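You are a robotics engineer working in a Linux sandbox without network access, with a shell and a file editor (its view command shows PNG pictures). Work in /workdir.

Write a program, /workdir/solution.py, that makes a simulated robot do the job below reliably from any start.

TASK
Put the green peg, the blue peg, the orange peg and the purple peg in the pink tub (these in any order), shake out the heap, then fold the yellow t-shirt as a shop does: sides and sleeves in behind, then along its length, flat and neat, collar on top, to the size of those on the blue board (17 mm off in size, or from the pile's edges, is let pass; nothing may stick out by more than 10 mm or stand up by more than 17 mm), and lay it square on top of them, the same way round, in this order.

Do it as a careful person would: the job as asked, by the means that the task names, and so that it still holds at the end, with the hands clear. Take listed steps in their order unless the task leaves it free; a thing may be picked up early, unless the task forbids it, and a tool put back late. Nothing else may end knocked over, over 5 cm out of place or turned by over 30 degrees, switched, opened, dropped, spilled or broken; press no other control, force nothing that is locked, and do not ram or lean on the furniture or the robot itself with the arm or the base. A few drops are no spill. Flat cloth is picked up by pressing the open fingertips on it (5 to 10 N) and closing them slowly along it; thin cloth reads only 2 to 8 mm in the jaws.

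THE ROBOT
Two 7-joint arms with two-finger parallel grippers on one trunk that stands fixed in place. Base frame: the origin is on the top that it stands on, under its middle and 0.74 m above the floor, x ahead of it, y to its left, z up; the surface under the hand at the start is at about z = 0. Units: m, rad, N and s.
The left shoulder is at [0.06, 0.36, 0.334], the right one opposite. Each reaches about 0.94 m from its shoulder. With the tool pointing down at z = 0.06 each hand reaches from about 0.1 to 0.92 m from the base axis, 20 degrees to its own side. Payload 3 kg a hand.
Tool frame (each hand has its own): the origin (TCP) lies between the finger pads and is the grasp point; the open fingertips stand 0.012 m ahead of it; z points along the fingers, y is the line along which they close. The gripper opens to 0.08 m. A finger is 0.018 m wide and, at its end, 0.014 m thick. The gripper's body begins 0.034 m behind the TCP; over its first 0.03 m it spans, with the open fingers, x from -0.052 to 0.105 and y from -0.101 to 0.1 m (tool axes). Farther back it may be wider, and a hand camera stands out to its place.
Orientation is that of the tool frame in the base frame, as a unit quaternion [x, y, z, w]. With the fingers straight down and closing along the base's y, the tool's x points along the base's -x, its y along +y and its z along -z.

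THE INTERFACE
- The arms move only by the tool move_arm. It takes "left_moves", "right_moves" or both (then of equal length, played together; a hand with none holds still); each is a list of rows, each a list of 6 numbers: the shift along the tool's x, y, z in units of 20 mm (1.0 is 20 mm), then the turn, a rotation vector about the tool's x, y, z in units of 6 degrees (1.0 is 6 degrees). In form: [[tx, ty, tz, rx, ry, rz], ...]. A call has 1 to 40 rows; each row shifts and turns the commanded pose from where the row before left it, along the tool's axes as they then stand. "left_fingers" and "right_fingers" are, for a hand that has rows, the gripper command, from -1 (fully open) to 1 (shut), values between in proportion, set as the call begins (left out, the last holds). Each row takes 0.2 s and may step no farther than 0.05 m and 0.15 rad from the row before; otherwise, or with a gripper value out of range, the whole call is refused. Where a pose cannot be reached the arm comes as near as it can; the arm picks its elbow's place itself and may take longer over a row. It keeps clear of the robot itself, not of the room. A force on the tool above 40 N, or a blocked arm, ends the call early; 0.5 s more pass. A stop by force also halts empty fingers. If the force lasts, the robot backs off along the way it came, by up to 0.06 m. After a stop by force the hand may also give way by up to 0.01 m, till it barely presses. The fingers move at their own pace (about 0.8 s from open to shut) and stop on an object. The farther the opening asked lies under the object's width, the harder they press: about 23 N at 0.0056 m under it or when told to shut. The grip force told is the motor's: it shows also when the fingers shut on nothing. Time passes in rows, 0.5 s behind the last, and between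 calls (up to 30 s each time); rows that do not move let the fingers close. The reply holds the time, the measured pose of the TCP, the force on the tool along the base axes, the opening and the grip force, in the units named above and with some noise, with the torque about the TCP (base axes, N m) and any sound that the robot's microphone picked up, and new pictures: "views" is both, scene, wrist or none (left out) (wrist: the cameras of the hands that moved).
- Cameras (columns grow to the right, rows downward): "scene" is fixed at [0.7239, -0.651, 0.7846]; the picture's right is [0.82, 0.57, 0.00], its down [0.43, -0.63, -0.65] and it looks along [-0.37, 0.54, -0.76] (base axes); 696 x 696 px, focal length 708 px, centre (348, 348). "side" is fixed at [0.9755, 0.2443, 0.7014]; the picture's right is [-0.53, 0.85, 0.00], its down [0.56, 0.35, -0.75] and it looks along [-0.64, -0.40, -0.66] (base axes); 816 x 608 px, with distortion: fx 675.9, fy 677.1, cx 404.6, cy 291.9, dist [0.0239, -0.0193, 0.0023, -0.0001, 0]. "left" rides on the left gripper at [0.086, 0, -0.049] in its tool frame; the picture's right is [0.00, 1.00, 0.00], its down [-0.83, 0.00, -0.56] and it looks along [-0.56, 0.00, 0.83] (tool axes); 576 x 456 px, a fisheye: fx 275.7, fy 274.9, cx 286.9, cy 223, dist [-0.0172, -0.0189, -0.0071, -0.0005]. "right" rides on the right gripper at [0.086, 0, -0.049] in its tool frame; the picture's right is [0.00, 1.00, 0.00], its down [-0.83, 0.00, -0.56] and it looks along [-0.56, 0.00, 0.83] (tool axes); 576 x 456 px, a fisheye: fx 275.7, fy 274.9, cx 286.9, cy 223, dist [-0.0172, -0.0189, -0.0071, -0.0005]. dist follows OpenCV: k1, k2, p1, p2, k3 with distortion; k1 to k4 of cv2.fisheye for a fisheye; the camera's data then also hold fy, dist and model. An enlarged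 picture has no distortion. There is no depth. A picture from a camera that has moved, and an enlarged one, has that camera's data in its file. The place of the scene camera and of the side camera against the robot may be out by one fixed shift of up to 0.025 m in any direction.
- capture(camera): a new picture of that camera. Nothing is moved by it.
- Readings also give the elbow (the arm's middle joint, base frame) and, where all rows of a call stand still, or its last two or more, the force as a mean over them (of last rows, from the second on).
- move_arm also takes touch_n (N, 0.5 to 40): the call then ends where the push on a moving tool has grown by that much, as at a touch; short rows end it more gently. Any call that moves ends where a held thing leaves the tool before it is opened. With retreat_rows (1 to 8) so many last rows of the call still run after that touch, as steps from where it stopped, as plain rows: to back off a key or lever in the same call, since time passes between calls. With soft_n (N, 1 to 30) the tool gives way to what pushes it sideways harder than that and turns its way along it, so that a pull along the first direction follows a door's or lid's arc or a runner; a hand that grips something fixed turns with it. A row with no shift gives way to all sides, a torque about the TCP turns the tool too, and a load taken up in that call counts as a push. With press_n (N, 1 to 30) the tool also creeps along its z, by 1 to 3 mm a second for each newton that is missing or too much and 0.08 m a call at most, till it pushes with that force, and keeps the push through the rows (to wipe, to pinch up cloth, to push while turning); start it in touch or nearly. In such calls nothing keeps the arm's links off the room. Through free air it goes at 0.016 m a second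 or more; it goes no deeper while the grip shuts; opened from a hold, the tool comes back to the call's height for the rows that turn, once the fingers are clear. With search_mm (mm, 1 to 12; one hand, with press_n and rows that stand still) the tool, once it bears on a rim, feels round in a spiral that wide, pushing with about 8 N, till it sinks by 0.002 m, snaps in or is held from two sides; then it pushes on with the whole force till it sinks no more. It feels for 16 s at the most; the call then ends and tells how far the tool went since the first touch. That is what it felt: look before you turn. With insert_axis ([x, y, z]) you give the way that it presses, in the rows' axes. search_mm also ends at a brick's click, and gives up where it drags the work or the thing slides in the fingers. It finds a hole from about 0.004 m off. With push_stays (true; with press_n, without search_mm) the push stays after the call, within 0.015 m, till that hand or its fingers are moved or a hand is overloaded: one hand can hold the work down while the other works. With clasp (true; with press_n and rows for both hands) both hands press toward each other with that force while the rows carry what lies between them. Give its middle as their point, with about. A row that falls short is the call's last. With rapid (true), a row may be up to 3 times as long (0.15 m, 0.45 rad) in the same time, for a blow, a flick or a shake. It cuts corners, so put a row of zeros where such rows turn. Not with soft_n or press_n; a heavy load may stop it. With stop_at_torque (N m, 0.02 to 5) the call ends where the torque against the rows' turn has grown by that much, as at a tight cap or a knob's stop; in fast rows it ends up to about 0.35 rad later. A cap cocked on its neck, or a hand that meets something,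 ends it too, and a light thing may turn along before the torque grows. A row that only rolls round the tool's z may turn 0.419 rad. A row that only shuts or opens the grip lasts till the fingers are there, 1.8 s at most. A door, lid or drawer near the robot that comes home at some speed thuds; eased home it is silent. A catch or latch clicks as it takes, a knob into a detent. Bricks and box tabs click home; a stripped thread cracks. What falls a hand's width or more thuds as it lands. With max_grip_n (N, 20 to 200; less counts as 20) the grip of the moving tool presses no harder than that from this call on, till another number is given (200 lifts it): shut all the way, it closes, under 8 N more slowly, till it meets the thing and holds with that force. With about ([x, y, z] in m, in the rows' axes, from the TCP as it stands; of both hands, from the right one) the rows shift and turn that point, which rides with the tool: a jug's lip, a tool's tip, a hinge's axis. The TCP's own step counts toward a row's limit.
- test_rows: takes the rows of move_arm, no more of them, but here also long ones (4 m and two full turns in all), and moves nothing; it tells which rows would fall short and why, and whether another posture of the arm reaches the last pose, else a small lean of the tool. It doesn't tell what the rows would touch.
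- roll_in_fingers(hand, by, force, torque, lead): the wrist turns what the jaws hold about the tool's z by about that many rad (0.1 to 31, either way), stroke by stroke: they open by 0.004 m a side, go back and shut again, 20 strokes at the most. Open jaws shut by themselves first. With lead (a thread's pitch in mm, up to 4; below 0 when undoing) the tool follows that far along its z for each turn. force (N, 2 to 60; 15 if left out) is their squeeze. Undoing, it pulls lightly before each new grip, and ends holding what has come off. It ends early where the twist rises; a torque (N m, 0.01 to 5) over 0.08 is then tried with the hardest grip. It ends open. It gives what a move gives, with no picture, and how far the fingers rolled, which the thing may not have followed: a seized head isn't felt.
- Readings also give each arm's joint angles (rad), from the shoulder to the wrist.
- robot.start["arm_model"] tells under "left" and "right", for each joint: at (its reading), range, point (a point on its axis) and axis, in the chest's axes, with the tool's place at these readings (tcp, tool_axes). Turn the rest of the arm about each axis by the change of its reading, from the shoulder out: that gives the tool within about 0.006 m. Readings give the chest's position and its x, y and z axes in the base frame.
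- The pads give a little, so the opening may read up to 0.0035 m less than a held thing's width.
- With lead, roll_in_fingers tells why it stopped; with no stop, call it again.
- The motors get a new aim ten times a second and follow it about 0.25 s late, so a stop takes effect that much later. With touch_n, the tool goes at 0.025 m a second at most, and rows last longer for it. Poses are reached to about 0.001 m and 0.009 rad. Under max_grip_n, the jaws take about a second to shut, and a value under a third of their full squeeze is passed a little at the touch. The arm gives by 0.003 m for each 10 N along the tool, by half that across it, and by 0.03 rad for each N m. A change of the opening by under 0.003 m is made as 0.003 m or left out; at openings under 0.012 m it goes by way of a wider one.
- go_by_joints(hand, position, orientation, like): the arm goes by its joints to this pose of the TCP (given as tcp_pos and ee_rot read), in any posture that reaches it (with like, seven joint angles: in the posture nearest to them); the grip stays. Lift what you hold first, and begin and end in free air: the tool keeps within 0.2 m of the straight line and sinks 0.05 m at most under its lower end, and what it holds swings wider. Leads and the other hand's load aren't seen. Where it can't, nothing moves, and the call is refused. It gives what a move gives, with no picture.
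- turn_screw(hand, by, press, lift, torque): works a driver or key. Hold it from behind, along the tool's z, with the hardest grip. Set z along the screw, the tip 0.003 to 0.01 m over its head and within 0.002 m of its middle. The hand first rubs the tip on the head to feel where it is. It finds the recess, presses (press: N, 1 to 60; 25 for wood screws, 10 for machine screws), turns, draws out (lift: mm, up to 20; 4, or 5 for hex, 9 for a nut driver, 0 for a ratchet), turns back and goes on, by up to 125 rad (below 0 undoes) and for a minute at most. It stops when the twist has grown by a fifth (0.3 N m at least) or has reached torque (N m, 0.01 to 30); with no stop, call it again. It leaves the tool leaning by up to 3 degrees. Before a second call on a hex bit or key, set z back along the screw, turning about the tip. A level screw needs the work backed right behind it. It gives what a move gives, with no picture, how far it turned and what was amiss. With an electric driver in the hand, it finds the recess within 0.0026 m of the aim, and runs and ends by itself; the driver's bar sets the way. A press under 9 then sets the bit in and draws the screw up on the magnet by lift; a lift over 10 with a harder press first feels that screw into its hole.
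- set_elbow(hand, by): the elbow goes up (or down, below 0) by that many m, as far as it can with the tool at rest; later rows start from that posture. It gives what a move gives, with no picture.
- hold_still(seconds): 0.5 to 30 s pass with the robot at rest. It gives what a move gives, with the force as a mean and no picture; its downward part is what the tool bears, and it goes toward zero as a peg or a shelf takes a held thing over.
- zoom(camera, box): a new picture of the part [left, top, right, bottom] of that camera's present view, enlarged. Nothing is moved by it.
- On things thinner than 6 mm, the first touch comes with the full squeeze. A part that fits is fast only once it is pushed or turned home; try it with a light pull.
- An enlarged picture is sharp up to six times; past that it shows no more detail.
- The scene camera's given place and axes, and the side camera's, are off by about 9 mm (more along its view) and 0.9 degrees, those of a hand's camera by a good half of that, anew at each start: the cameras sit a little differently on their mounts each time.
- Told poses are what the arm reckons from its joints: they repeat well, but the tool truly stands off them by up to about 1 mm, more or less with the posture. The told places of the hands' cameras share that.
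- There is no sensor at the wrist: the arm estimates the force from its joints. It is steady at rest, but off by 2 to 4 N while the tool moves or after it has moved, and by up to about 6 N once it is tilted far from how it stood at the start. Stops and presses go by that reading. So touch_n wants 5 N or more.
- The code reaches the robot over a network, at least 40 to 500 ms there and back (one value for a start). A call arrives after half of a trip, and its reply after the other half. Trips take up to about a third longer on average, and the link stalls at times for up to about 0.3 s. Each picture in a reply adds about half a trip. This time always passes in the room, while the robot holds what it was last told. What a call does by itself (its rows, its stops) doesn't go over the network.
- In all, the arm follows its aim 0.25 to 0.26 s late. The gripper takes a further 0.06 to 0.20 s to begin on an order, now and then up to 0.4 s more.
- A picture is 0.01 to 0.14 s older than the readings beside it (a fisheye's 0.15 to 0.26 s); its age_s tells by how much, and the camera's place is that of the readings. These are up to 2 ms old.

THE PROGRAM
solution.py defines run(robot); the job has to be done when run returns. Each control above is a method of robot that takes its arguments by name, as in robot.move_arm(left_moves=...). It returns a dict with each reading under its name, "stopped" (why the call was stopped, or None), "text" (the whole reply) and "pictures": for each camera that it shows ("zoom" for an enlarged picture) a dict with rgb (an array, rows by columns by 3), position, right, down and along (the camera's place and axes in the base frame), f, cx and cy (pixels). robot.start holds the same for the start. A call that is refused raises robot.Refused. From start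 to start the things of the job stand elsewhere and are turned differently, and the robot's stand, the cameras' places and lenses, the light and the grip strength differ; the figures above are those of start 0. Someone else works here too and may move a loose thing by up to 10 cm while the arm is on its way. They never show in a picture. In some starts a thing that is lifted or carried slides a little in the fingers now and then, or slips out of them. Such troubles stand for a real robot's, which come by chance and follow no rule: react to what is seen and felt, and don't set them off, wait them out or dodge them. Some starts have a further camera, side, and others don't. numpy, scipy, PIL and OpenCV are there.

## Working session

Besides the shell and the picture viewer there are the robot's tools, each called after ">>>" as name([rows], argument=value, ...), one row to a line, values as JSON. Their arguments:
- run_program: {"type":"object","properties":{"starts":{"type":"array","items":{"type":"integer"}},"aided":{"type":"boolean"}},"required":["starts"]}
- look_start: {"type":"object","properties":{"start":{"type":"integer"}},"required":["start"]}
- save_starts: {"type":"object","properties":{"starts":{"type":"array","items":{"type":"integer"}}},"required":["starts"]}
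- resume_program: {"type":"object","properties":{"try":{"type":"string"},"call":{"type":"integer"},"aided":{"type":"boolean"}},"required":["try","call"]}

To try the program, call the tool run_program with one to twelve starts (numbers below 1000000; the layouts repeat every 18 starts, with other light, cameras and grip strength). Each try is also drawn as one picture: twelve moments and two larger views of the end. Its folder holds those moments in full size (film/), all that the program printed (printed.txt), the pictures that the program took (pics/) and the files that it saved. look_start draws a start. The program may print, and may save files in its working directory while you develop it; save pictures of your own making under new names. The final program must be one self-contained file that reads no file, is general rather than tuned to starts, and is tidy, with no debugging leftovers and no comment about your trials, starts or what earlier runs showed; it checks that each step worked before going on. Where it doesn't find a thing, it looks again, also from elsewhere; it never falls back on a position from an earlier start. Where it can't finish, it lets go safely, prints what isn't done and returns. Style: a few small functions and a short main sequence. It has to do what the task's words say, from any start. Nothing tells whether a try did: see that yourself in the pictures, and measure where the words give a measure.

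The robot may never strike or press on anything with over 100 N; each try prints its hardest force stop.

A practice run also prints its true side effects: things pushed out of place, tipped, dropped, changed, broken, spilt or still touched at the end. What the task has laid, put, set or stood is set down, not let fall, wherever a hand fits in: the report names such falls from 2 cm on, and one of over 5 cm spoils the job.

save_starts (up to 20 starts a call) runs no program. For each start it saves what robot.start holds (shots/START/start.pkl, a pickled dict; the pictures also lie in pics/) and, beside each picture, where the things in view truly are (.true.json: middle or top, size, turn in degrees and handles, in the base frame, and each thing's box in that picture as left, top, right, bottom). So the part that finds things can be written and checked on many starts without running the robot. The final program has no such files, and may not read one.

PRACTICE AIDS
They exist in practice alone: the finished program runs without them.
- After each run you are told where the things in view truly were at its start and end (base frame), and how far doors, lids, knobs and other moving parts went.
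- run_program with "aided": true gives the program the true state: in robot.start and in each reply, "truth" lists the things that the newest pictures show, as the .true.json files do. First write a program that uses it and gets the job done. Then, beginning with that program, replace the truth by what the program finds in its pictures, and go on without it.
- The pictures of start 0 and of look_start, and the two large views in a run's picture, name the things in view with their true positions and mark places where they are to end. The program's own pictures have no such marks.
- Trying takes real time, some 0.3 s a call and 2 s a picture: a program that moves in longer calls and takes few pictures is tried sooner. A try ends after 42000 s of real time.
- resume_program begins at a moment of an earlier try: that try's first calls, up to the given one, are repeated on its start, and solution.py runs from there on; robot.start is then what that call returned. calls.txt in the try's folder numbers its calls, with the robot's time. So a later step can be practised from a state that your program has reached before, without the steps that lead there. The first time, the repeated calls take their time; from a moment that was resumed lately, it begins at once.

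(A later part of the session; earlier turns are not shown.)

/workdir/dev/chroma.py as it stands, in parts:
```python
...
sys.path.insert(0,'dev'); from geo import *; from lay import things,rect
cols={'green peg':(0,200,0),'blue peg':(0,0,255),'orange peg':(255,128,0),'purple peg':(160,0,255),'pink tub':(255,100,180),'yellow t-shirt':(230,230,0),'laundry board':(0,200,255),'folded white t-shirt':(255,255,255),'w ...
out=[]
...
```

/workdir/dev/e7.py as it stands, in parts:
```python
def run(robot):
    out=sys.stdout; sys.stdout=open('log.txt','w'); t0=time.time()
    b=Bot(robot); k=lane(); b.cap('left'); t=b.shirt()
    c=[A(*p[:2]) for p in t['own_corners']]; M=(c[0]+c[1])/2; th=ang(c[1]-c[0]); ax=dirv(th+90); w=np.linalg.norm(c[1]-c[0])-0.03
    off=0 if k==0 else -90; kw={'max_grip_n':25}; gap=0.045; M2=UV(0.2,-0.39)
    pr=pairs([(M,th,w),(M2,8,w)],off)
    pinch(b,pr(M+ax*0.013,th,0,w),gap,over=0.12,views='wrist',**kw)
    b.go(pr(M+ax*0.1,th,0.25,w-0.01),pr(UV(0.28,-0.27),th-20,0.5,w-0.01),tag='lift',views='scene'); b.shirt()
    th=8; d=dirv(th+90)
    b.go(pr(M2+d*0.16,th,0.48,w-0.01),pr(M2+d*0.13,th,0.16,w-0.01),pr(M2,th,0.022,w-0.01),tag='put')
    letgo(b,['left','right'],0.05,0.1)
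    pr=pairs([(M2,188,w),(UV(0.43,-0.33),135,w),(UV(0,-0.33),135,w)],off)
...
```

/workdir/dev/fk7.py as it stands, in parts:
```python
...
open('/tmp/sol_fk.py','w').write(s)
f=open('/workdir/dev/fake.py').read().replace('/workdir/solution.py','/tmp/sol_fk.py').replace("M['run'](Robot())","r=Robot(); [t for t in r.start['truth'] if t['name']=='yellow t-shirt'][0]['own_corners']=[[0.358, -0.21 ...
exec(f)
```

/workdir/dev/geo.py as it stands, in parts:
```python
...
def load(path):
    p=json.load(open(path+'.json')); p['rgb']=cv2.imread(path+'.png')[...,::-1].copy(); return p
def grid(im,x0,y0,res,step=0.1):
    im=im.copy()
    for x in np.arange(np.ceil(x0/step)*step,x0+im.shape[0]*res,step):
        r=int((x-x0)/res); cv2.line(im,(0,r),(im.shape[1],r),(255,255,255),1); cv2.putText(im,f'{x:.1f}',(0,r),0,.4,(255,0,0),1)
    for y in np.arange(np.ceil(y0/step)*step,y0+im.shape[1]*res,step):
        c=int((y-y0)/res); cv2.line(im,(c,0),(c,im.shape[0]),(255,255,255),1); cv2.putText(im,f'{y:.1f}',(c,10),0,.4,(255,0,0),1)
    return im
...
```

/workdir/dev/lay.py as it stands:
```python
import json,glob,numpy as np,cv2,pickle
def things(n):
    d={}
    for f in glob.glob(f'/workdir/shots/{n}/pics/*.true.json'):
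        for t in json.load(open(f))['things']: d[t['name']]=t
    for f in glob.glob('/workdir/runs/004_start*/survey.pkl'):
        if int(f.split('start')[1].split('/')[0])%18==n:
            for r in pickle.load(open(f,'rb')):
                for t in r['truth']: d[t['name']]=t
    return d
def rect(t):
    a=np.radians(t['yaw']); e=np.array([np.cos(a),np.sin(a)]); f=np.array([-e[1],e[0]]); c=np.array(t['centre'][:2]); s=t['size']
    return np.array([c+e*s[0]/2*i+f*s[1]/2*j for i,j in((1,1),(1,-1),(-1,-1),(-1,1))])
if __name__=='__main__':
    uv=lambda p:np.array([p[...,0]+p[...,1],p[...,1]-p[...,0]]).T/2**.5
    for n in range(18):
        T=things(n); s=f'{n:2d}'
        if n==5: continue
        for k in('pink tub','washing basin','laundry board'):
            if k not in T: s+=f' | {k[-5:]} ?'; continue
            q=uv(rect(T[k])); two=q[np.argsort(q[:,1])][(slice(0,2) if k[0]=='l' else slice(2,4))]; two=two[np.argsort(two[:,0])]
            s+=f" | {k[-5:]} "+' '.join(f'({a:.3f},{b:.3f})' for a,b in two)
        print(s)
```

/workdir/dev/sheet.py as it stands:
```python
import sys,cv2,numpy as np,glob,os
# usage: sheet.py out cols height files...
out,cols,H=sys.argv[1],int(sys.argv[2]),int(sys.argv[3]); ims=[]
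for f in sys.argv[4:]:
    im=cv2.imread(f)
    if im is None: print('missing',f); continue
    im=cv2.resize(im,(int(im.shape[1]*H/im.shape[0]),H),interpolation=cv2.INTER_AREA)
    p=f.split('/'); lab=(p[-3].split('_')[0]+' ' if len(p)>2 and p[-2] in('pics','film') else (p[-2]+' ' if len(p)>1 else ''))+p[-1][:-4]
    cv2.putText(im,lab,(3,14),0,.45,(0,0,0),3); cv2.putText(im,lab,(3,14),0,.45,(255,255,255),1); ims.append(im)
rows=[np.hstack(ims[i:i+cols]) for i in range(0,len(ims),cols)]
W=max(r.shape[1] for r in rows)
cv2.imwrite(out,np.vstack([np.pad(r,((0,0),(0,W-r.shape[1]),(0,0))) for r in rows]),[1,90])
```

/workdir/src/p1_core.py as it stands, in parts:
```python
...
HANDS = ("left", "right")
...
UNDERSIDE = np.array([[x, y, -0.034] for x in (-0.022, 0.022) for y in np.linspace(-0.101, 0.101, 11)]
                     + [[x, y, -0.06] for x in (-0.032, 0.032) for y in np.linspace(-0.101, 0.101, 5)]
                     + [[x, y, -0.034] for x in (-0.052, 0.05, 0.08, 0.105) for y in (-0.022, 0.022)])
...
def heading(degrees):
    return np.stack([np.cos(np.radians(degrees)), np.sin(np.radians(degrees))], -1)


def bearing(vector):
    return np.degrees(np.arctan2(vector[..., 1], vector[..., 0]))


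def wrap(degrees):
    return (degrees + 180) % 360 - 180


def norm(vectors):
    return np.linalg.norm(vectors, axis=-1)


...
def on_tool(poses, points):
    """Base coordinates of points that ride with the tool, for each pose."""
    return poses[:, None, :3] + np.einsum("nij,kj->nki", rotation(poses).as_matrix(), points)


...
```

```bash
cd /workdir; cat > src/p2_eyes.py <<'E'


# ---------------------------------------------------------------- seeing

CELL = 0.002
# Each colour as a range of directions (degrees) and of distances from the table's own colour, in log chroma.
COLOURS = {"table": (0, 360, 0, 0.17), "yellow": (80, 135, 0.2, 9), "green": (140, 195, 0.25, 9),
           "orange": (15, 78, 0.19, 9), "blue": (195, 255, 0.6, 9), "purple": (258, 310, 0.3, 9),
           "pink": (262, 325, 0.24, 0.8), "board": (200, 240, 0.56, 0.9), "white": (205, 250, 0.3, 0.55)}


class View:
    """One picture from a hand's camera."""

    def __init__(self, eyes, hand, picture, tool):
        self.eyes, self.hand, self.picture, self.tool = eyes, hand, picture, tool
        light = np.log(cv2.GaussianBlur(picture["rgb"].astype("f4"), (0, 0), 0.7) + 8)
        self.grey, chroma = light.mean(2), -np.diff(light, axis=2)
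        if hand not in eyes.table_colour:
            wood = chroma[(chroma.min(2) > 0.12) & (np.ptp(chroma, axis=2) < 0.3)]
            eyes.table_colour[hand] = np.median(wood, 0)
        self.chroma = (chroma - eyes.table_colour[hand]).astype("f4")

    def mount(self, error=None):
        """The camera's place and axes, put right by the error of its mount."""
        error = self.eyes.error[self.hand] if error is None else error
        axes = np.array([self.picture[name] for name in ("right", "down", "along")])
        return (self.picture["position"] + self.tool.apply(error[:3]),
                Rotation.from_rotvec(self.tool.apply(error[3:])).apply(axes))

    def pixels(self, points):
        """Where points show in the picture; far outside it where the fingers hide them."""
        position, axes = self.mount()
        x, y, z = np.moveaxis((points - position) @ axes.T, -1, 0)
        scale, picture = 1 / np.maximum(z, 1e-3), self.picture
        if "dist" in picture:
            angle = np.arctan2(np.hypot(x, y), z)
            scale = angle * np.polyval([*picture["dist"][::-1], 1], angle ** 2) / (np.hypot(x, y) + 1e-9)
        pixels = np.stack([picture["cx"] + picture["f"] * scale * x,
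                           picture["cy"] + picture.get("fy", picture["f"]) * scale * y], -1)
        return np.where(((y < 0.27 * z) & (z > 0.55 * np.hypot(x, y)))[..., None], pixels, -99).astype("f4")

    def sample(self, layer, grid, z):
        """A layer of the picture as it falls on a grid of places at one height; NaN where unseen."""
        pixels = self.pixels(np.dstack([grid, np.full(grid.shape[:2], z)]))
        return cv2.remap(layer, pixels, None, cv2.INTER_LINEAR, borderValue=(np.nan,) * 4)

    def shows(self, grid, z, *colours):
        """1 where one of the colours shows on the grid, 0 where none does, NaN where unseen."""
        chroma = self.sample(self.chroma, grid, z)
        hue, strength = bearing(chroma) % 360, norm(chroma)
        found = [(hue >= a) & (hue <= b) & (strength >= low) & (strength < high)
                 for a, b, low, high in map(COLOURS.get, colours)]
        return np.where(np.isnan(strength), np.nan, np.any(found, 0))


def grid_about(middle, half, yaw=0.0, cell=CELL):
    """Places on the table round a point; rows run along yaw, columns to its left."""
    along, across = (np.arange(-round(h / cell), round(h / cell) + 1) * cell for h in np.broadcast_to(half, 2))
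    return np.asarray(middle) + along[:, None, None] * heading(yaw) + across[None, :, None] * heading(yaw + 90)


TABLE = grid_about([0.5, 0], [0.62, 1.0], cell=0.003)


def disc(radius):
    return cv2.getStructuringElement(cv2.MORPH_ELLIPSE, (2 * radius + 1,) * 2)


def opened(mask, radius):
    return cv2.morphologyEx(mask.astype("u1"), cv2.MORPH_OPEN, disc(radius)) > 0


def closed(mask, radius):
    return cv2.morphologyEx(mask.astype("u1"), cv2.MORPH_CLOSE, disc(radius)) > 0


def blobs(mask, least=1):
    """The connected parts of a mask with at least so many cells, the largest first."""
    count, labels, stats, _ = cv2.connectedComponentsWithStats(mask.astype("u1"))
    return [labels == i for i in sorted(range(1, count), key=lambda i: -stats[i, 4]) if stats[i, 4] >= least]


def box_round(points):
    """The smallest rectangle round points: middle, (length, width), and the bearing of its length."""
    middle, size, yaw = cv2.minAreaRect(points.astype("f4"))
    return np.array(middle), np.array(sorted(size)[::-1]), yaw if size[0] >= size[1] else yaw + 90


class Eyes:
    """The two hand cameras."""

    def __init__(self):
        self.error = {hand: np.zeros(6) for hand in HANDS}
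        self.table_colour = {}

    def view(self, state, hand, name=None):
        return View(self, hand, state["pictures"][name or hand], Rotation.from_quat(state[hand + "_ee_rot"]))

    def calibrate(self, sightings):
        """Find the mounts' errors from (view, name, place) sightings of pegs that lie still."""
        rays = []
        for view, name, place in sightings:
            position, axes = view.mount()
            rays.append(axes @ (np.r_[place, PEG_Z] - position))
        names = np.array([name for _, name, _ in sightings])

        def misses(values):
            errors, places = dict(zip(HANDS, values.reshape(2, 6) * MOUNT_PLAY)), []
            for (view, _, _), ray in zip(sightings, rays):
                position, axes = view.mount(errors[view.hand])
                way = ray @ axes
                places.append(position[:2] + way[:2] * (PEG_Z - position[2]) / way[2])
            places, weights = np.array(places), 1 / (0.0005 + 0.003 * norm(np.array(rays)))
            for name in set(names):
                places[names == name] -= np.average(places[names == name], 0, weights[names == name] ** 2)
            return np.r_[(places * weights[:, None]).ravel(), values]

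        self.error = dict(zip(HANDS, least_squares(misses, np.zeros(12), loss="soft_l1").x.reshape(2, 6) * MOUNT_PLAY))


PEG_Z = 0.009
MOUNT_PLAY = np.array([0.004] * 3 + [0.007] * 3)


def pegs_in(view, colour, grid):
    """Middle and bearing of all that looks like a peg of that colour on the bare table."""
    seen, table, found = view.shows(grid, PEG_Z, colour), view.shows(grid, PEG_Z, "table") == 1, []
    cell = norm(grid[1, 0] - grid[0, 0])
    for blob in blobs(closed(seen == 1, 1), 0.0005 / cell ** 2):
        middle, (length, width), _ = box_round(grid[blob])
        rim = (cv2.dilate(blob.astype("u1"), disc(round(0.012 / cell))) > 0) & ~blob
        if 0.052 < length < 0.095 and 0.011 < width < 0.048 and table[rim].mean() > 0.35 and not np.isnan(seen[rim]).any():
            found.append((grid[blob].mean(0), bearing(np.linalg.eigh(np.cov(grid[blob].T))[1][:, 1])))
    return found
E
cat > dev/use.py <<'E'
import sys,glob,pickle,numpy as np,cv2
sys.path.insert(0,'/workdir/dev')
exec(''.join(open(f).read() for f in sorted(glob.glob('/workdir/src/p[0-9]_*.py'))))
from lay import things,rect
def save(n,im): cv2.imwrite(n,np.ascontiguousarray(im[...,::-1]))
def surveys():
    for f in sorted(glob.glob('/workdir/runs/010_start*/survey.pkl')):
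        n=int(f.split('start')[1].split('/')[0]); S=pickle.load(open(f,'rb')); T={}
        for r in S:
            for t in r['truth']: T[t['name']]=t
        yield n,S,T
def ortho(view,grid,z): return np.nan_to_num(view.sample(view.picture['rgb'].astype('f4'),grid,z)).astype('u1')
def label(im,t):
    im=np.ascontiguousarray(im); cv2.putText(im,str(t),(3,14),0,.45,(0,0,0),3); cv2.putText(im,str(t),(3,14),0,.45,(255,255,255),1); return im
def tile(ims,cols):
    H=max(i.shape[0] for i in ims); W=max(i.shape[1] for i in ims); ims=[np.pad(i,((0,H-i.shape[0]),(0,W-i.shape[1]),(0,0))) for i in ims]
    ims+= [ims[0]*0]*(-len(ims)%cols); return np.vstack([np.hstack(ims[i:i+cols]) for i in range(0,len(ims),cols)])
E
cat > dev/t_cal.py <<'E'
from use import *
import time
for n,S,T in surveys():
    t0=time.time(); eyes=Eyes(); V=[eyes.view(r,h) for r in S for h in HANDS]
    sight=[]; extra=0
    for v in V:
        for c in('green','blue','orange','purple'):
            f=pegs_in(v,c,TABLE); good=[p for p in f if norm(p[0]-T[c+' peg']['centre'][:2])<0.03]; extra+=len(f)-len(good)
            sight+=[(v,c,p[0]) for p in good]
    def err():
        E=[]
        for v,c,p in sight:
            f=pegs_in(v,c,grid_about(p,0.08))
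            if f: E.append((v.hand,c,f[0][0]-T[c+' peg']['centre'][:2],wrap(2*(f[0][1]-T[c+' peg']['yaw']))/2))
        return E
    e0=err(); eyes.calibrate(sight); e1=err()
    rms=lambda E:np.sqrt(np.mean([e[2]@e[2] for e in E]))*1000
    print(n,{c:sum(s[1]==c for s in sight) for c in('green','blue','orange','purple')},'false',extra,'rms %.1f -> %.1f'%(rms(e0),rms(e1)),'mean',(1000*np.mean([e[2] for e in e1],0)).round(1),'yaw %.1f'%np.std([e[3] for e in e1]),[(eyes.error[h]*1000).round(0).tolist() for h in HANDS],'%.0fs'%(time.time()-t0))
E
cd dev; python3 t_cal.py
```

```text
108 {'green': 8, 'blue': 6, 'orange': 6, 'purple': 8} false 0 rms 9.5 -> 2.7 mean [1.7 1. ] yaw 1.7 [[3.0, -1.0, 8.0, -5.0, -2.0, -0.0], [-9.0, 0.0, 7.0, -9.0, -3.0, 7.0]] 9s
109 {'green': 8, 'blue': 8, 'orange': 6, 'purple': 8} false 0 rms 6.9 -> 3.0 mean [-0.1 -1.4] yaw 2.5 [[-3.0, -2.0, 7.0, 3.0, -4.0, -5.0], [-5.0, 4.0, 3.0, -3.0, -2.0, 7.0]] 9s
110 {'green': 7, 'blue': 6, 'orange': 4, 'purple': 8} false 0 rms 7.4 -> 2.8 mean [-0.4 -1.8] yaw 2.3 [[1.0, -2.0, 1.0, 3.0, -1.0, 4.0], [-0.0, 8.0, 7.0, -2.0, 6.0, 2.0]] 8s
111 {'green': 8, 'blue': 8, 'orange': 5, 'purple': 8} false 0 rms 10.2 -> 3.9 mean [-1.7 -2.6] yaw 2.8 [[-1.0, -3.0, 3.0, -3.0, -7.0, -8.0], [-3.0, 2.0, 4.0, -8.0, -10.0, 6.0]] 8s
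112 {'green': 8, 'blue': 8, 'orange': 3, 'purple': 6} false 0 rms 6.8 -> 2.8 mean [ 1.9 -0.2] yaw 2.4 [[3.0, 0.0, -2.0, -3.0, -5.0, -1.0], [-0.0, -4.0, 7.0, -1.0, 1.0, 5.0]] 7s
113 {'green': 6, 'blue': 7, 'orange': 6, 'purple': 8} false 0 rms 6.9 -> 3.8 mean [-0.7 -1.8] yaw 2.5 [[-5.0, -4.0, 11.0, -4.0, -3.0, 3.0], [4.0, 1.0, 2.0, -0.0, -2.0, 1.0]] 8s
114 {'green': 8, 'blue': 6, 'orange': 4, 'purple': 8} false 0 rms 7.0 -> 2.4 mean [0.8 0.3] yaw 1.5 [[0.0, 1.0, 4.0, -2.0, -5.0, -1.0], [-3.0, -2.0, -5.0, -6.0, 2.0, -10.0]] 8s
115 {'green': 8, 'blue': 9, 'orange': 5, 'purple': 8} false 0 rms 9.8 -> 3.0 mean [-0.3 -0.7] yaw 3.4 [[1.0, -1.0, -2.0, -6.0, -5.0, -3.0], [-10.0, -1.0, 12.0, -21.0, -6.0, 9.0]] 8s
116 {'green': 8, 'blue': 5, 'orange': 2, 'purple': 5} false 0 rms 7.4 -> 2.8 mean [-0.6 -0.8] yaw 1.8 [[-1.0, -3.0, 7.0, -3.0, -1.0, -10.0], [-2.0, 4.0, 1.0, -3.0, -0.0, 1.0]] 8s
117 {'green': 8, 'blue': 6, 'orange': 4, 'purple': 8} false 0 rms 9.8 -> 2.3 mean [0.9 0.3] yaw 2.9 [[-1.0, 1.0, 8.0, -1.0, -1.0, -7.0], [-1.0, 3.0, 3.0, -13.0, 10.0, 3.0]] 9s
119 {'green': 8, 'blue': 7, 'orange': 7, 'purple': 8} false 0 rms 9.0 -> 2.0 mean [ 1.1 -0.5] yaw 2.2 [[5.0, -4.0, 1.0, 3.0, -2.0, 2.0], [-4.0, -5.0, 3.0, 2.0, -2.0, 9.0]] 8s
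120 {'green': 8, 'blue': 8, 'orange': 6, 'purple': 8} false 0 rms 9.5 -> 2.2 mean [1.4 0.7] yaw 2.2 [[2.0, 3.0, 8.0, -3.0, -5.0, -10.0], [5.0, 1.0, -1.0, -4.0, -1.0, -4.0]] 8s
```

```bash
cd /workdir/dev; cat > t_cal2.py <<'E'
import use
from use import *
for z in (0.011,0.014):
  use.PEG_Z=z; A=[]; R=[]; off=[]
  for n,S,T in surveys():
    eyes=Eyes(); V=[eyes.view(r,h) for r in S for h in HANDS]; G={c:grid_about(T[c+' peg']['centre'][:2],0.08) for c in('green','blue','orange','purple')}
    see=lambda:[(v,c,p[0]) for v in V for c in G for p in pegs_in(v,c,G[c])]
    eyes.calibrate(see()); E=[(p-T[c+' peg']['centre'][:2]) for v,c,p in see()]
    off+=[(p-T[c+' peg']['centre'][:2])@heading(T[c+' peg']['yaw']) for v,c,p in see()]
    R.append(np.sqrt(np.mean(np.sum(np.square(E),1)))); A+=list(eyes.error.values())
  print(z,'rms',(np.array(R)*1000).round(1),'mean err',(np.mean(A,0)*1000).round(1),'sd',(np.std(A,0)*1000).round(1),'along',np.mean(off)*1000)
E
python3 t_cal2.py
```

```text
0.011 rms [2.6 2.9 2.8 4.2 2.8 3.7 2.5 2.3 2.8 2.3 2.  2. ] mean err [-0.4 -0.2  2.5 -4.  -2.1  0. ] sd [3.8 2.9 4.  5.6 3.8 5.5] along -1.094515796797109
0.014 rms [2.5 2.9 2.8 4.3 2.8 3.8 2.4 3.1 2.8 2.3 1.9 2. ] mean err [ 0.4 -0.2 -0.1 -3.9 -2.1  0. ] sd [3.8 2.8 4.  5.6 3.9 5.4] along -1.0388452263037127
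```

```bash
cd /workdir/dev; sed -i 's/^PEG_Z = 0.009/PEG_Z = 0.013/' ../src/p2_eyes.py; python3 - <<'E'
from use import *
uv=lambda p:np.round([(p[0]+p[1])/2**.5,(p[1]-p[0])/2**.5],2)
for n in range(18):
    t=things(n)['yellow t-shirt']; c=np.array(t['own_corners'])[:,:2]
    print(n,'xy',np.round(t['centre'][:2],2),'uv',uv(t['centre']),'cuff2',uv(c[2]),'cuff3',uv(c[3]),'dir2->3 %.0f len %.3f'%(bearing(c[3]-c[2]),norm(c[3]-c[2])),'hem %.0f %.3f'%(wrap(bearing(c[1]-c[0])-bearing(c[3]-c[2])),norm(c[1]-c[0])),t['top_z'])
ims=[]
for n,S,T in surveys():
    eyes=Eyes(); V=[eyes.view(r,h) for r in S for h in HANDS]; t=T['yellow t-shirt']; g=grid_about(t['centre'][:2],0.17,45,0.0012)
    v=max(V,key=lambda v:(-np.isnan(v.shows(g,0.02,'yellow')).sum(),-norm(v.picture['position'][:2]-t['centre'][:2]))); im=ortho(v,g,0.02)
    for i,c in enumerate(t['own_corners']):
        k=np.unravel_index(np.argmin(norm(g-c[:2])),g.shape[:2]); cv2.putText(im,str(i),(int(k[1])-4,int(k[0])+4),0,.5,(255,0,0),2)
    ims.append(label(im,n%18))
save('v/a.jpg',tile(ims,4))
E
```

```text
0 xy [ 0.46 -0.53] uv [-0.05 -0.7 ] cuff2 [-0.09 -0.6 ] cuff3 [ 0.   -0.78] dir2->3 -19 len 0.204 hem -115 0.074 0.111
1 xy [ 0.48 -0.52] uv [-0.03 -0.71] cuff2 [-0.05 -0.6 ] cuff3 [ 0.  -0.8] dir2->3 -31 len 0.205 hem -114 0.073 0.111
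2 xy [ 0.52 -0.53] uv [-0.01 -0.74] cuff2 [-0.07 -0.65] cuff3 [ 0.06 -0.81] dir2->3 -8 len 0.205 hem -115 0.074 0.111
3 xy [ 0.45 -0.63] uv [-0.12 -0.76] cuff2 [-0.18 -0.67] cuff3 [-0.07 -0.84] dir2->3 -13 len 0.204 hem -114 0.074 0.111
4 xy [ 0.43 -0.62] uv [-0.13 -0.74] cuff2 [-0.18 -0.64] cuff3 [-0.08 -0.81] dir2->3 -13 len 0.206 hem -115 0.073 0.111
5 xy [ 0.19 -0.17] uv [ 0.02 -0.26] cuff2 [ 0.05 -0.15] cuff3 [ 0.   -0.35] dir2->3 -59 len 0.205 hem -115 0.073 0.111
6 xy [ 0.52 -0.53] uv [-0.   -0.75] cuff2 [-0.05 -0.65] cuff3 [ 0.05 -0.82] dir2->3 -16 len 0.205 hem -114 0.073 0.111
7 xy [ 0.5  -0.51] uv [-0.01 -0.71] cuff2 [-0.05 -0.61] cuff3 [ 0.04 -0.79] dir2->3 -16 len 0.204 hem -115 0.073 0.111
8 xy [ 0.46 -0.61] uv [-0.1  -0.76] cuff2 [-0.15 -0.66] cuff3 [-0.05 -0.83] dir2->3 -15 len 0.205 hem -115 0.073 0.111
9 xy [ 0.5  -0.55] uv [-0.04 -0.74] cuff2 [-0.11 -0.66] cuff3 [ 0.03 -0.8 ] dir2->3 -0 len 0.205 hem -115 0.074 0.111
10 xy [ 0.49 -0.53] uv [-0.03 -0.72] cuff2 [-0.1  -0.63] cuff3 [ 0.04 -0.79] dir2->3 -4 len 0.205 hem -115 0.073 0.111
11 xy [ 0.49 -0.53] uv [-0.03 -0.72] cuff2 [-0.12 -0.65] cuff3 [ 0.05 -0.77] dir2->3 10 len 0.204 hem -115 0.073 0.111
12 xy [ 0.51 -0.51] uv [ 0.   -0.72] cuff2 [-0.05 -0.62] cuff3 [ 0.06 -0.79] dir2->3 -13 len 0.205 hem -115 0.073 0.111
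13 xy [ 0.5  -0.54] uv [-0.03 -0.73] cuff2 [-0.05 -0.62] cuff3 [-0.   -0.82] dir2->3 -33 len 0.204 hem -115 0.072 0.111
14 xy [ 0.44 -0.62] uv [-0.13 -0.75] cuff2 [-0.18 -0.65] cuff3 [-0.08 -0.83] dir2->3 -16 len 0.205 hem -115 0.073 0.111
15 xy [ 0.52 -0.57] uv [-0.04 -0.77] cuff2 [-0.12 -0.7 ] cuff3 [ 0.04 -0.82] dir2->3 8 len 0.206 hem -114 0.073 0.111
16 xy [ 0.49 -0.55] uv [-0.04 -0.74] cuff2 [-0.09 -0.63] cuff3 [ 0.01 -0.82] dir2->3 -17 len 0.205 hem -115 0.074 0.111
17 xy [ 0.51 -0.55] uv [-0.03 -0.75] cuff2 [-0.11 -0.67] cuff3 [ 0.05 -0.8 ] dir2->3 4 len 0.206 hem -114 0.073 0.111
```

View /workdir/dev/v/a.jpg

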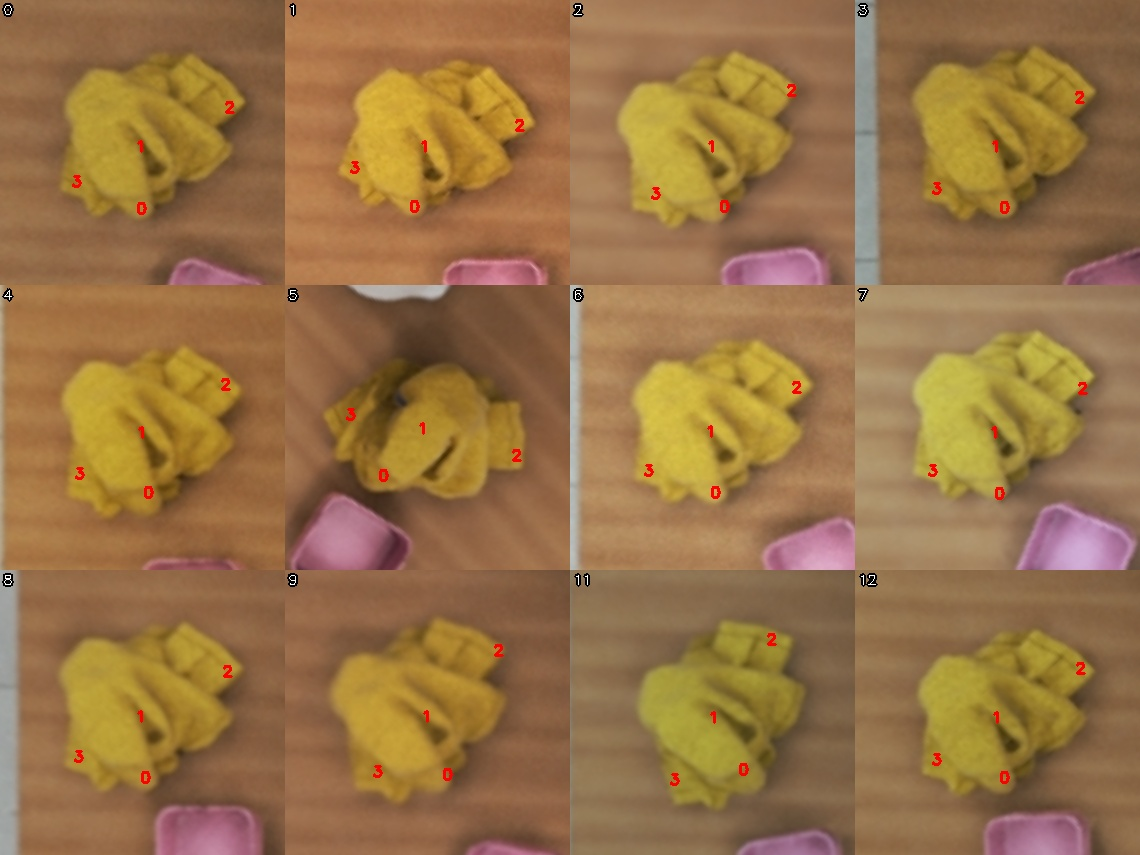

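```bash
cd /workdir; ls runs/006_start0/pics | grep png | tr '\n' ' '; grep -h SHIRT runs/006_start0/printed.txt | cut -c1-330 | head -3; python3 dev/sheet.py dev/v/a.jpg 4 300 $(for s in 0 18 54 72; do ls runs/006_start$s/pics/*_right.png | sed -n 3p; done) $(for s in 0 18 54 72; do ls runs/006_start$s/pics/*_right.png | sed -n 4p; done) runs/006_start{0,18,36,54,72,90}/pics/*_zoom.png
```

```text
000_left.png 000_right.png 000_scene.png 000_side.png 013_right.png 025_right.png 033_right.png 036_left.png 036_right.png 038_left.png 038_right.png 038_scene.png 039_left.png 039_right.png 039_scene.png 042_side.png 046_left.png 046_right.png 046_scene.png 047_zoom.png 048_side.png    SHIRT {'centre': [0.439, -0.431, 0.019], 'corners': [[0.385, -0.244, 0.03], [0.302, -0.423, 0.002], [0.448, -0.591, 0.001], [0.57, -0.523, 0.004]], 'top_z': 0.073, 'own_corners': [[0.524, -0.466, 0.002], [0.434, -0.448, 0.001], [0.376, -0.256, 0.017], [0.537, -0.563, 0.001]], 'lies_open': 0.35, 'neck': [0.335, -0.471, 0.002]}
   SHIRT {'centre': [0.447, -0.056, 0.385], 'corners': [[0.61, 0.103, 0.476], [0.61, 0.103, 0.476], [0.318, -0.164, 0.462], [0.411, -0.193, 0.248]], 'top_z': 0.494, 'own_corners': [[0.418, -0.191, 0.217], [0.55, 0.048, 0.213], [0.601, 0.093, 0.472], [0.351, -0.16, 0.471]], 'lies_open': 0.17, 'neck': [0.442, -0.05, 0.352]}
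   SHIRT {'centre': [0.446, -0.057, 0.392], 'corners': [[0.62, 0.112, 0.476], [0.62, 0.112, 0.476], [0.31, -0.169, 0.461], [0.372, -0.189, 0.31]], 'top_z': 0.491, 'own_corners': [[0.39, -0.18, 0.213], [0.562, 0.039, 0.223], [0.611, 0.102, 0.472], [0.342, -0.171, 0.471]], 'lies_open': 0.15, 'neck': [0.446, -0.054, 0.362]}
```

View /workdir/dev/v/a.jpg

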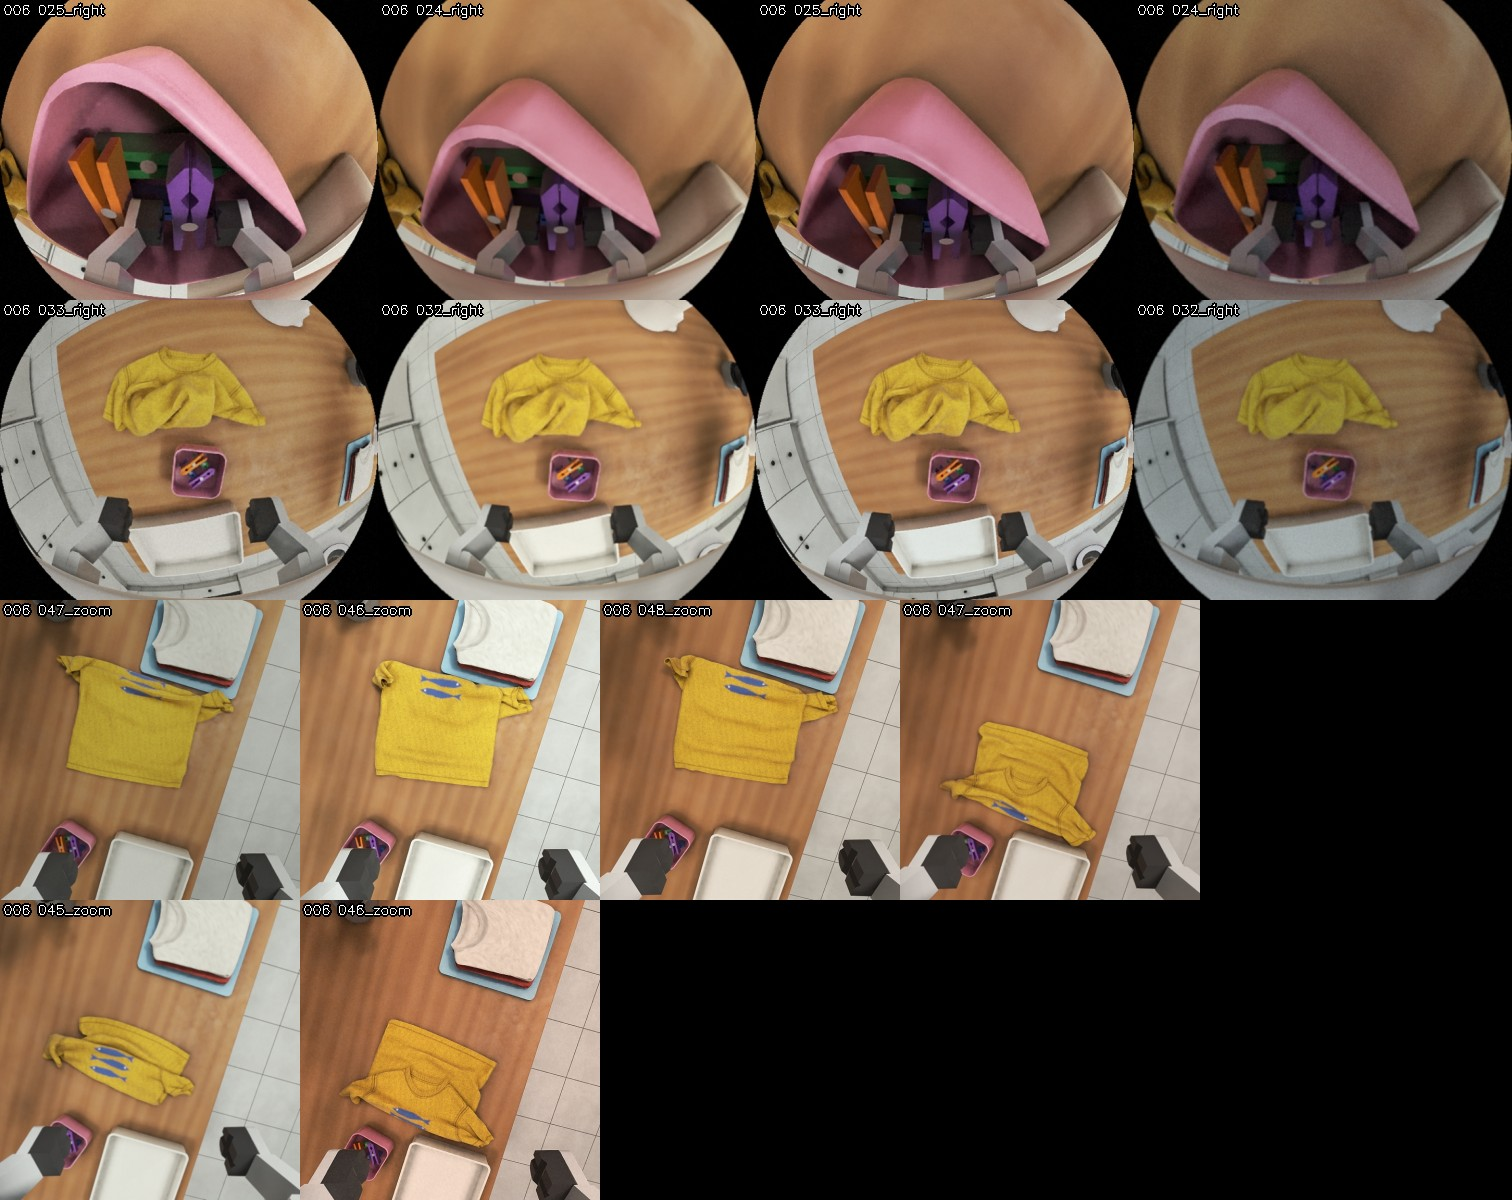

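```bash
cd /workdir
cat > src/p3_things.py <<'E'


# ---------------------------------------------------------------- the things on the table

def covered(views, grid, z, *colours):
    """The cells where some view shows one of the colours."""
    return np.any([opened(view.shows(grid, z, *colours) == 1, 1) for view in views], 0)


def agreed(views, grid, heights, *colours):
    """The cells that are seen, and where no view shows anything but these colours at any of the heights."""
    seen = np.array([view.shows(grid, z, *colours) for view in views for z in heights])
    return (seen == 1).any(0) & (seen != 0).all(0)


def inside(grid, middle, size, yaw):
    return (abs((grid - middle) @ heading(np.array([yaw, yaw + 90])).T) < np.asarray(size) / 2).all(-1)


def hull(mask):
    return cv2.fillConvexPoly(np.zeros(mask.shape, "u1"), cv2.convexHull(cv2.findNonZero(mask.astype("u1"))), 1) > 0


class Table:
    """Where cloth may lie, and how high things stand."""

    def __init__(self, views):
        seen = np.array([view.shows(TABLE, 0, "table", "yellow") for view in views])
        top = hull(blobs(opened((seen == 1).sum(0) > 0.4 * (seen >= 0).sum(0), 5))[0])
        bare = closed(covered(views, TABLE, 0, "table", "yellow") & top, 3)
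        tall = opened(~bare & ~covered(views, TABLE, 0.045, "table", "yellow") & top, 6)
        self.room = (ndimage.distance_transform_edt(bare) - ndimage.distance_transform_edt(~bare)) * 0.003
        self.height = 0.062 * (cv2.dilate(tall.astype("u1"), disc(3)) > 0)

    def mark(self, pile):
        self.height[inside(TABLE, pile.middle, pile.size + 0.07, pile.yaw)] = 0.008
        self.height[inside(TABLE, pile.middle, pile.size + 0.02, pile.yaw)] = pile.top

    @staticmethod
    def read(layer, points):
        cells = np.clip(np.round((points[..., :2] - TABLE[0, 0]) / 0.003), 0, np.array(layer.shape) - 1).astype(int)
        return layer[cells[..., 0], cells[..., 1]]

    def headroom(self, poses):
        """How far a gripper's body stays over what is under it."""
        points = on_tool(poses, UNDERSIDE)
        return (points[..., 2] - self.read(self.height, points)).min(1)


def find_tub(views, grid=TABLE):
    """The tub's middle and the bearing of a side."""
    for blob in blobs(opened(closed(covered(views, grid, 0.03, "pink"), 2), 4), 500)[:1]:
        near = grid_about(grid[blob].mean(0), 0.13)
        outlines = [blobs(opened(closed(view.shows(near, z, "pink") == 1, 2), 3), 1500)[:1]
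                    for view in views for z in (0.012, 0.052) if not np.isnan(view.shows(near, z, "pink")[25:-25, 25:-25]).any()]
        outlines = [hull(found[0]) for found in outlines if found]
        if outlines:
            body = np.mean(outlines, 0) > 0.8
            if body.any():
                middle, size, yaw = box_round(near[body])
                if 0.085 < size[1] and size[0] < 0.135:
                    return middle, yaw
    return None


def find_board(views):
    """The middle of the blue board."""
    for blob in blobs(closed(covered(views, TABLE, 0.008, "board"), 5), 500):
        middle, size, yaw = box_round(TABLE[blob])
        if 0.2 < size[0] < 0.34 and 0.17 < size[1] < 0.3:
            return middle, yaw, size
    return None
E
cat > dev/t_tab.py <<'E'
from use import *
import time
ims=[];P=[]
for n,S,T in surveys():
    eyes=Eyes(); V=[eyes.view(r,h) for r in S for h in HANDS]; G={c:grid_about(T[c+' peg']['centre'][:2],0.08) for c in('green','blue','orange','purple')}
    eyes.calibrate([(v,c,p[0]) for v in V for c in G for p in pegs_in(v,c,G[c])])
    t0=time.time(); tb=Table(V); tub=find_tub(V); b=find_board(V)
    s=f'{n%18} '
    if tub: s+=f"tub {(1000*(tub[0]-T['pink tub']['centre'][:2])).round()} {wrap(4*(tub[1]-T['pink tub']['yaw']))/4:.0f}"
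    B=T.get('laundry board')
    if b and B: s+=f" board {(1000*(b[0]-B['centre'][:2])).round()} {wrap(2*(b[1]-B['yaw']+90))/2:.1f} {b[2].round(3)}"
    print(s,'%.1fs'%(time.time()-t0))
    im=np.dstack([tb.height*4000,(tb.room>0)*(90+np.clip(tb.room,0,0.2)*800),(tb.room<=0)*60]).astype('u1')
    for k in('washing basin','pink tub','laundry board'):
        if k in T: cv2.polylines(im,[((rect(T[k])-TABLE[0,0])/0.003)[:,::-1].round().astype('i4')],True,(255,255,255))
    ims.append(label(cv2.resize(im,None,fx=.6,fy=.6,interpolation=cv2.INTER_AREA),n%18))
    if B:
        g=grid_about(B['centre'][:2],(0.15,0.14),B['yaw']-90,0.0012); v=min(V,key=lambda v:np.isnan(v.shows(g,0.05,'white')).mean()*5+norm(v.picture['position']-B['centre']))
        P.append(label(ortho(v,g,0.05),n%18))
save('v/a.jpg',tile([tile(ims,4),tile(P,6)],1))
E
cd dev; python3 t_tab.py
```

```text
0 tub [1. 0.] 0 board [1. 1.] 0.3 [0.262 0.22 ] 5.3s
1 tub [-2. -4.] -1 4.5s
2 tub [-0. -1.] -1 board [-0. -1.] -0.0 [0.259 0.221] 4.3s
3 tub [-1. -1.] 0 4.9s
4 tub [0. 0.] 0 4.8s
5 tub [-1.  0.] 0 board [-1. -3.] -0.4 [0.256 0.217] 4.7s
6 tub [ 1. -0.] -0 board [0. 0.] 0.5 [0.259 0.219] 4.8s
7 tub [-2. -1.] -0 board [ 1. -0.] -0.2 [0.259 0.222] 4.9s
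8 tub [-1. -3.] 0 4.9s
9 tub [-0. -1.] -0 board [1. 2.] 0.1 [0.262 0.22 ] 5.1s
11 tub [ 0. -0.] 0 5.2s
12 tub [0. 1.] -3 board [1. 2.] 0.3 [0.26  0.221] 5.1s
```

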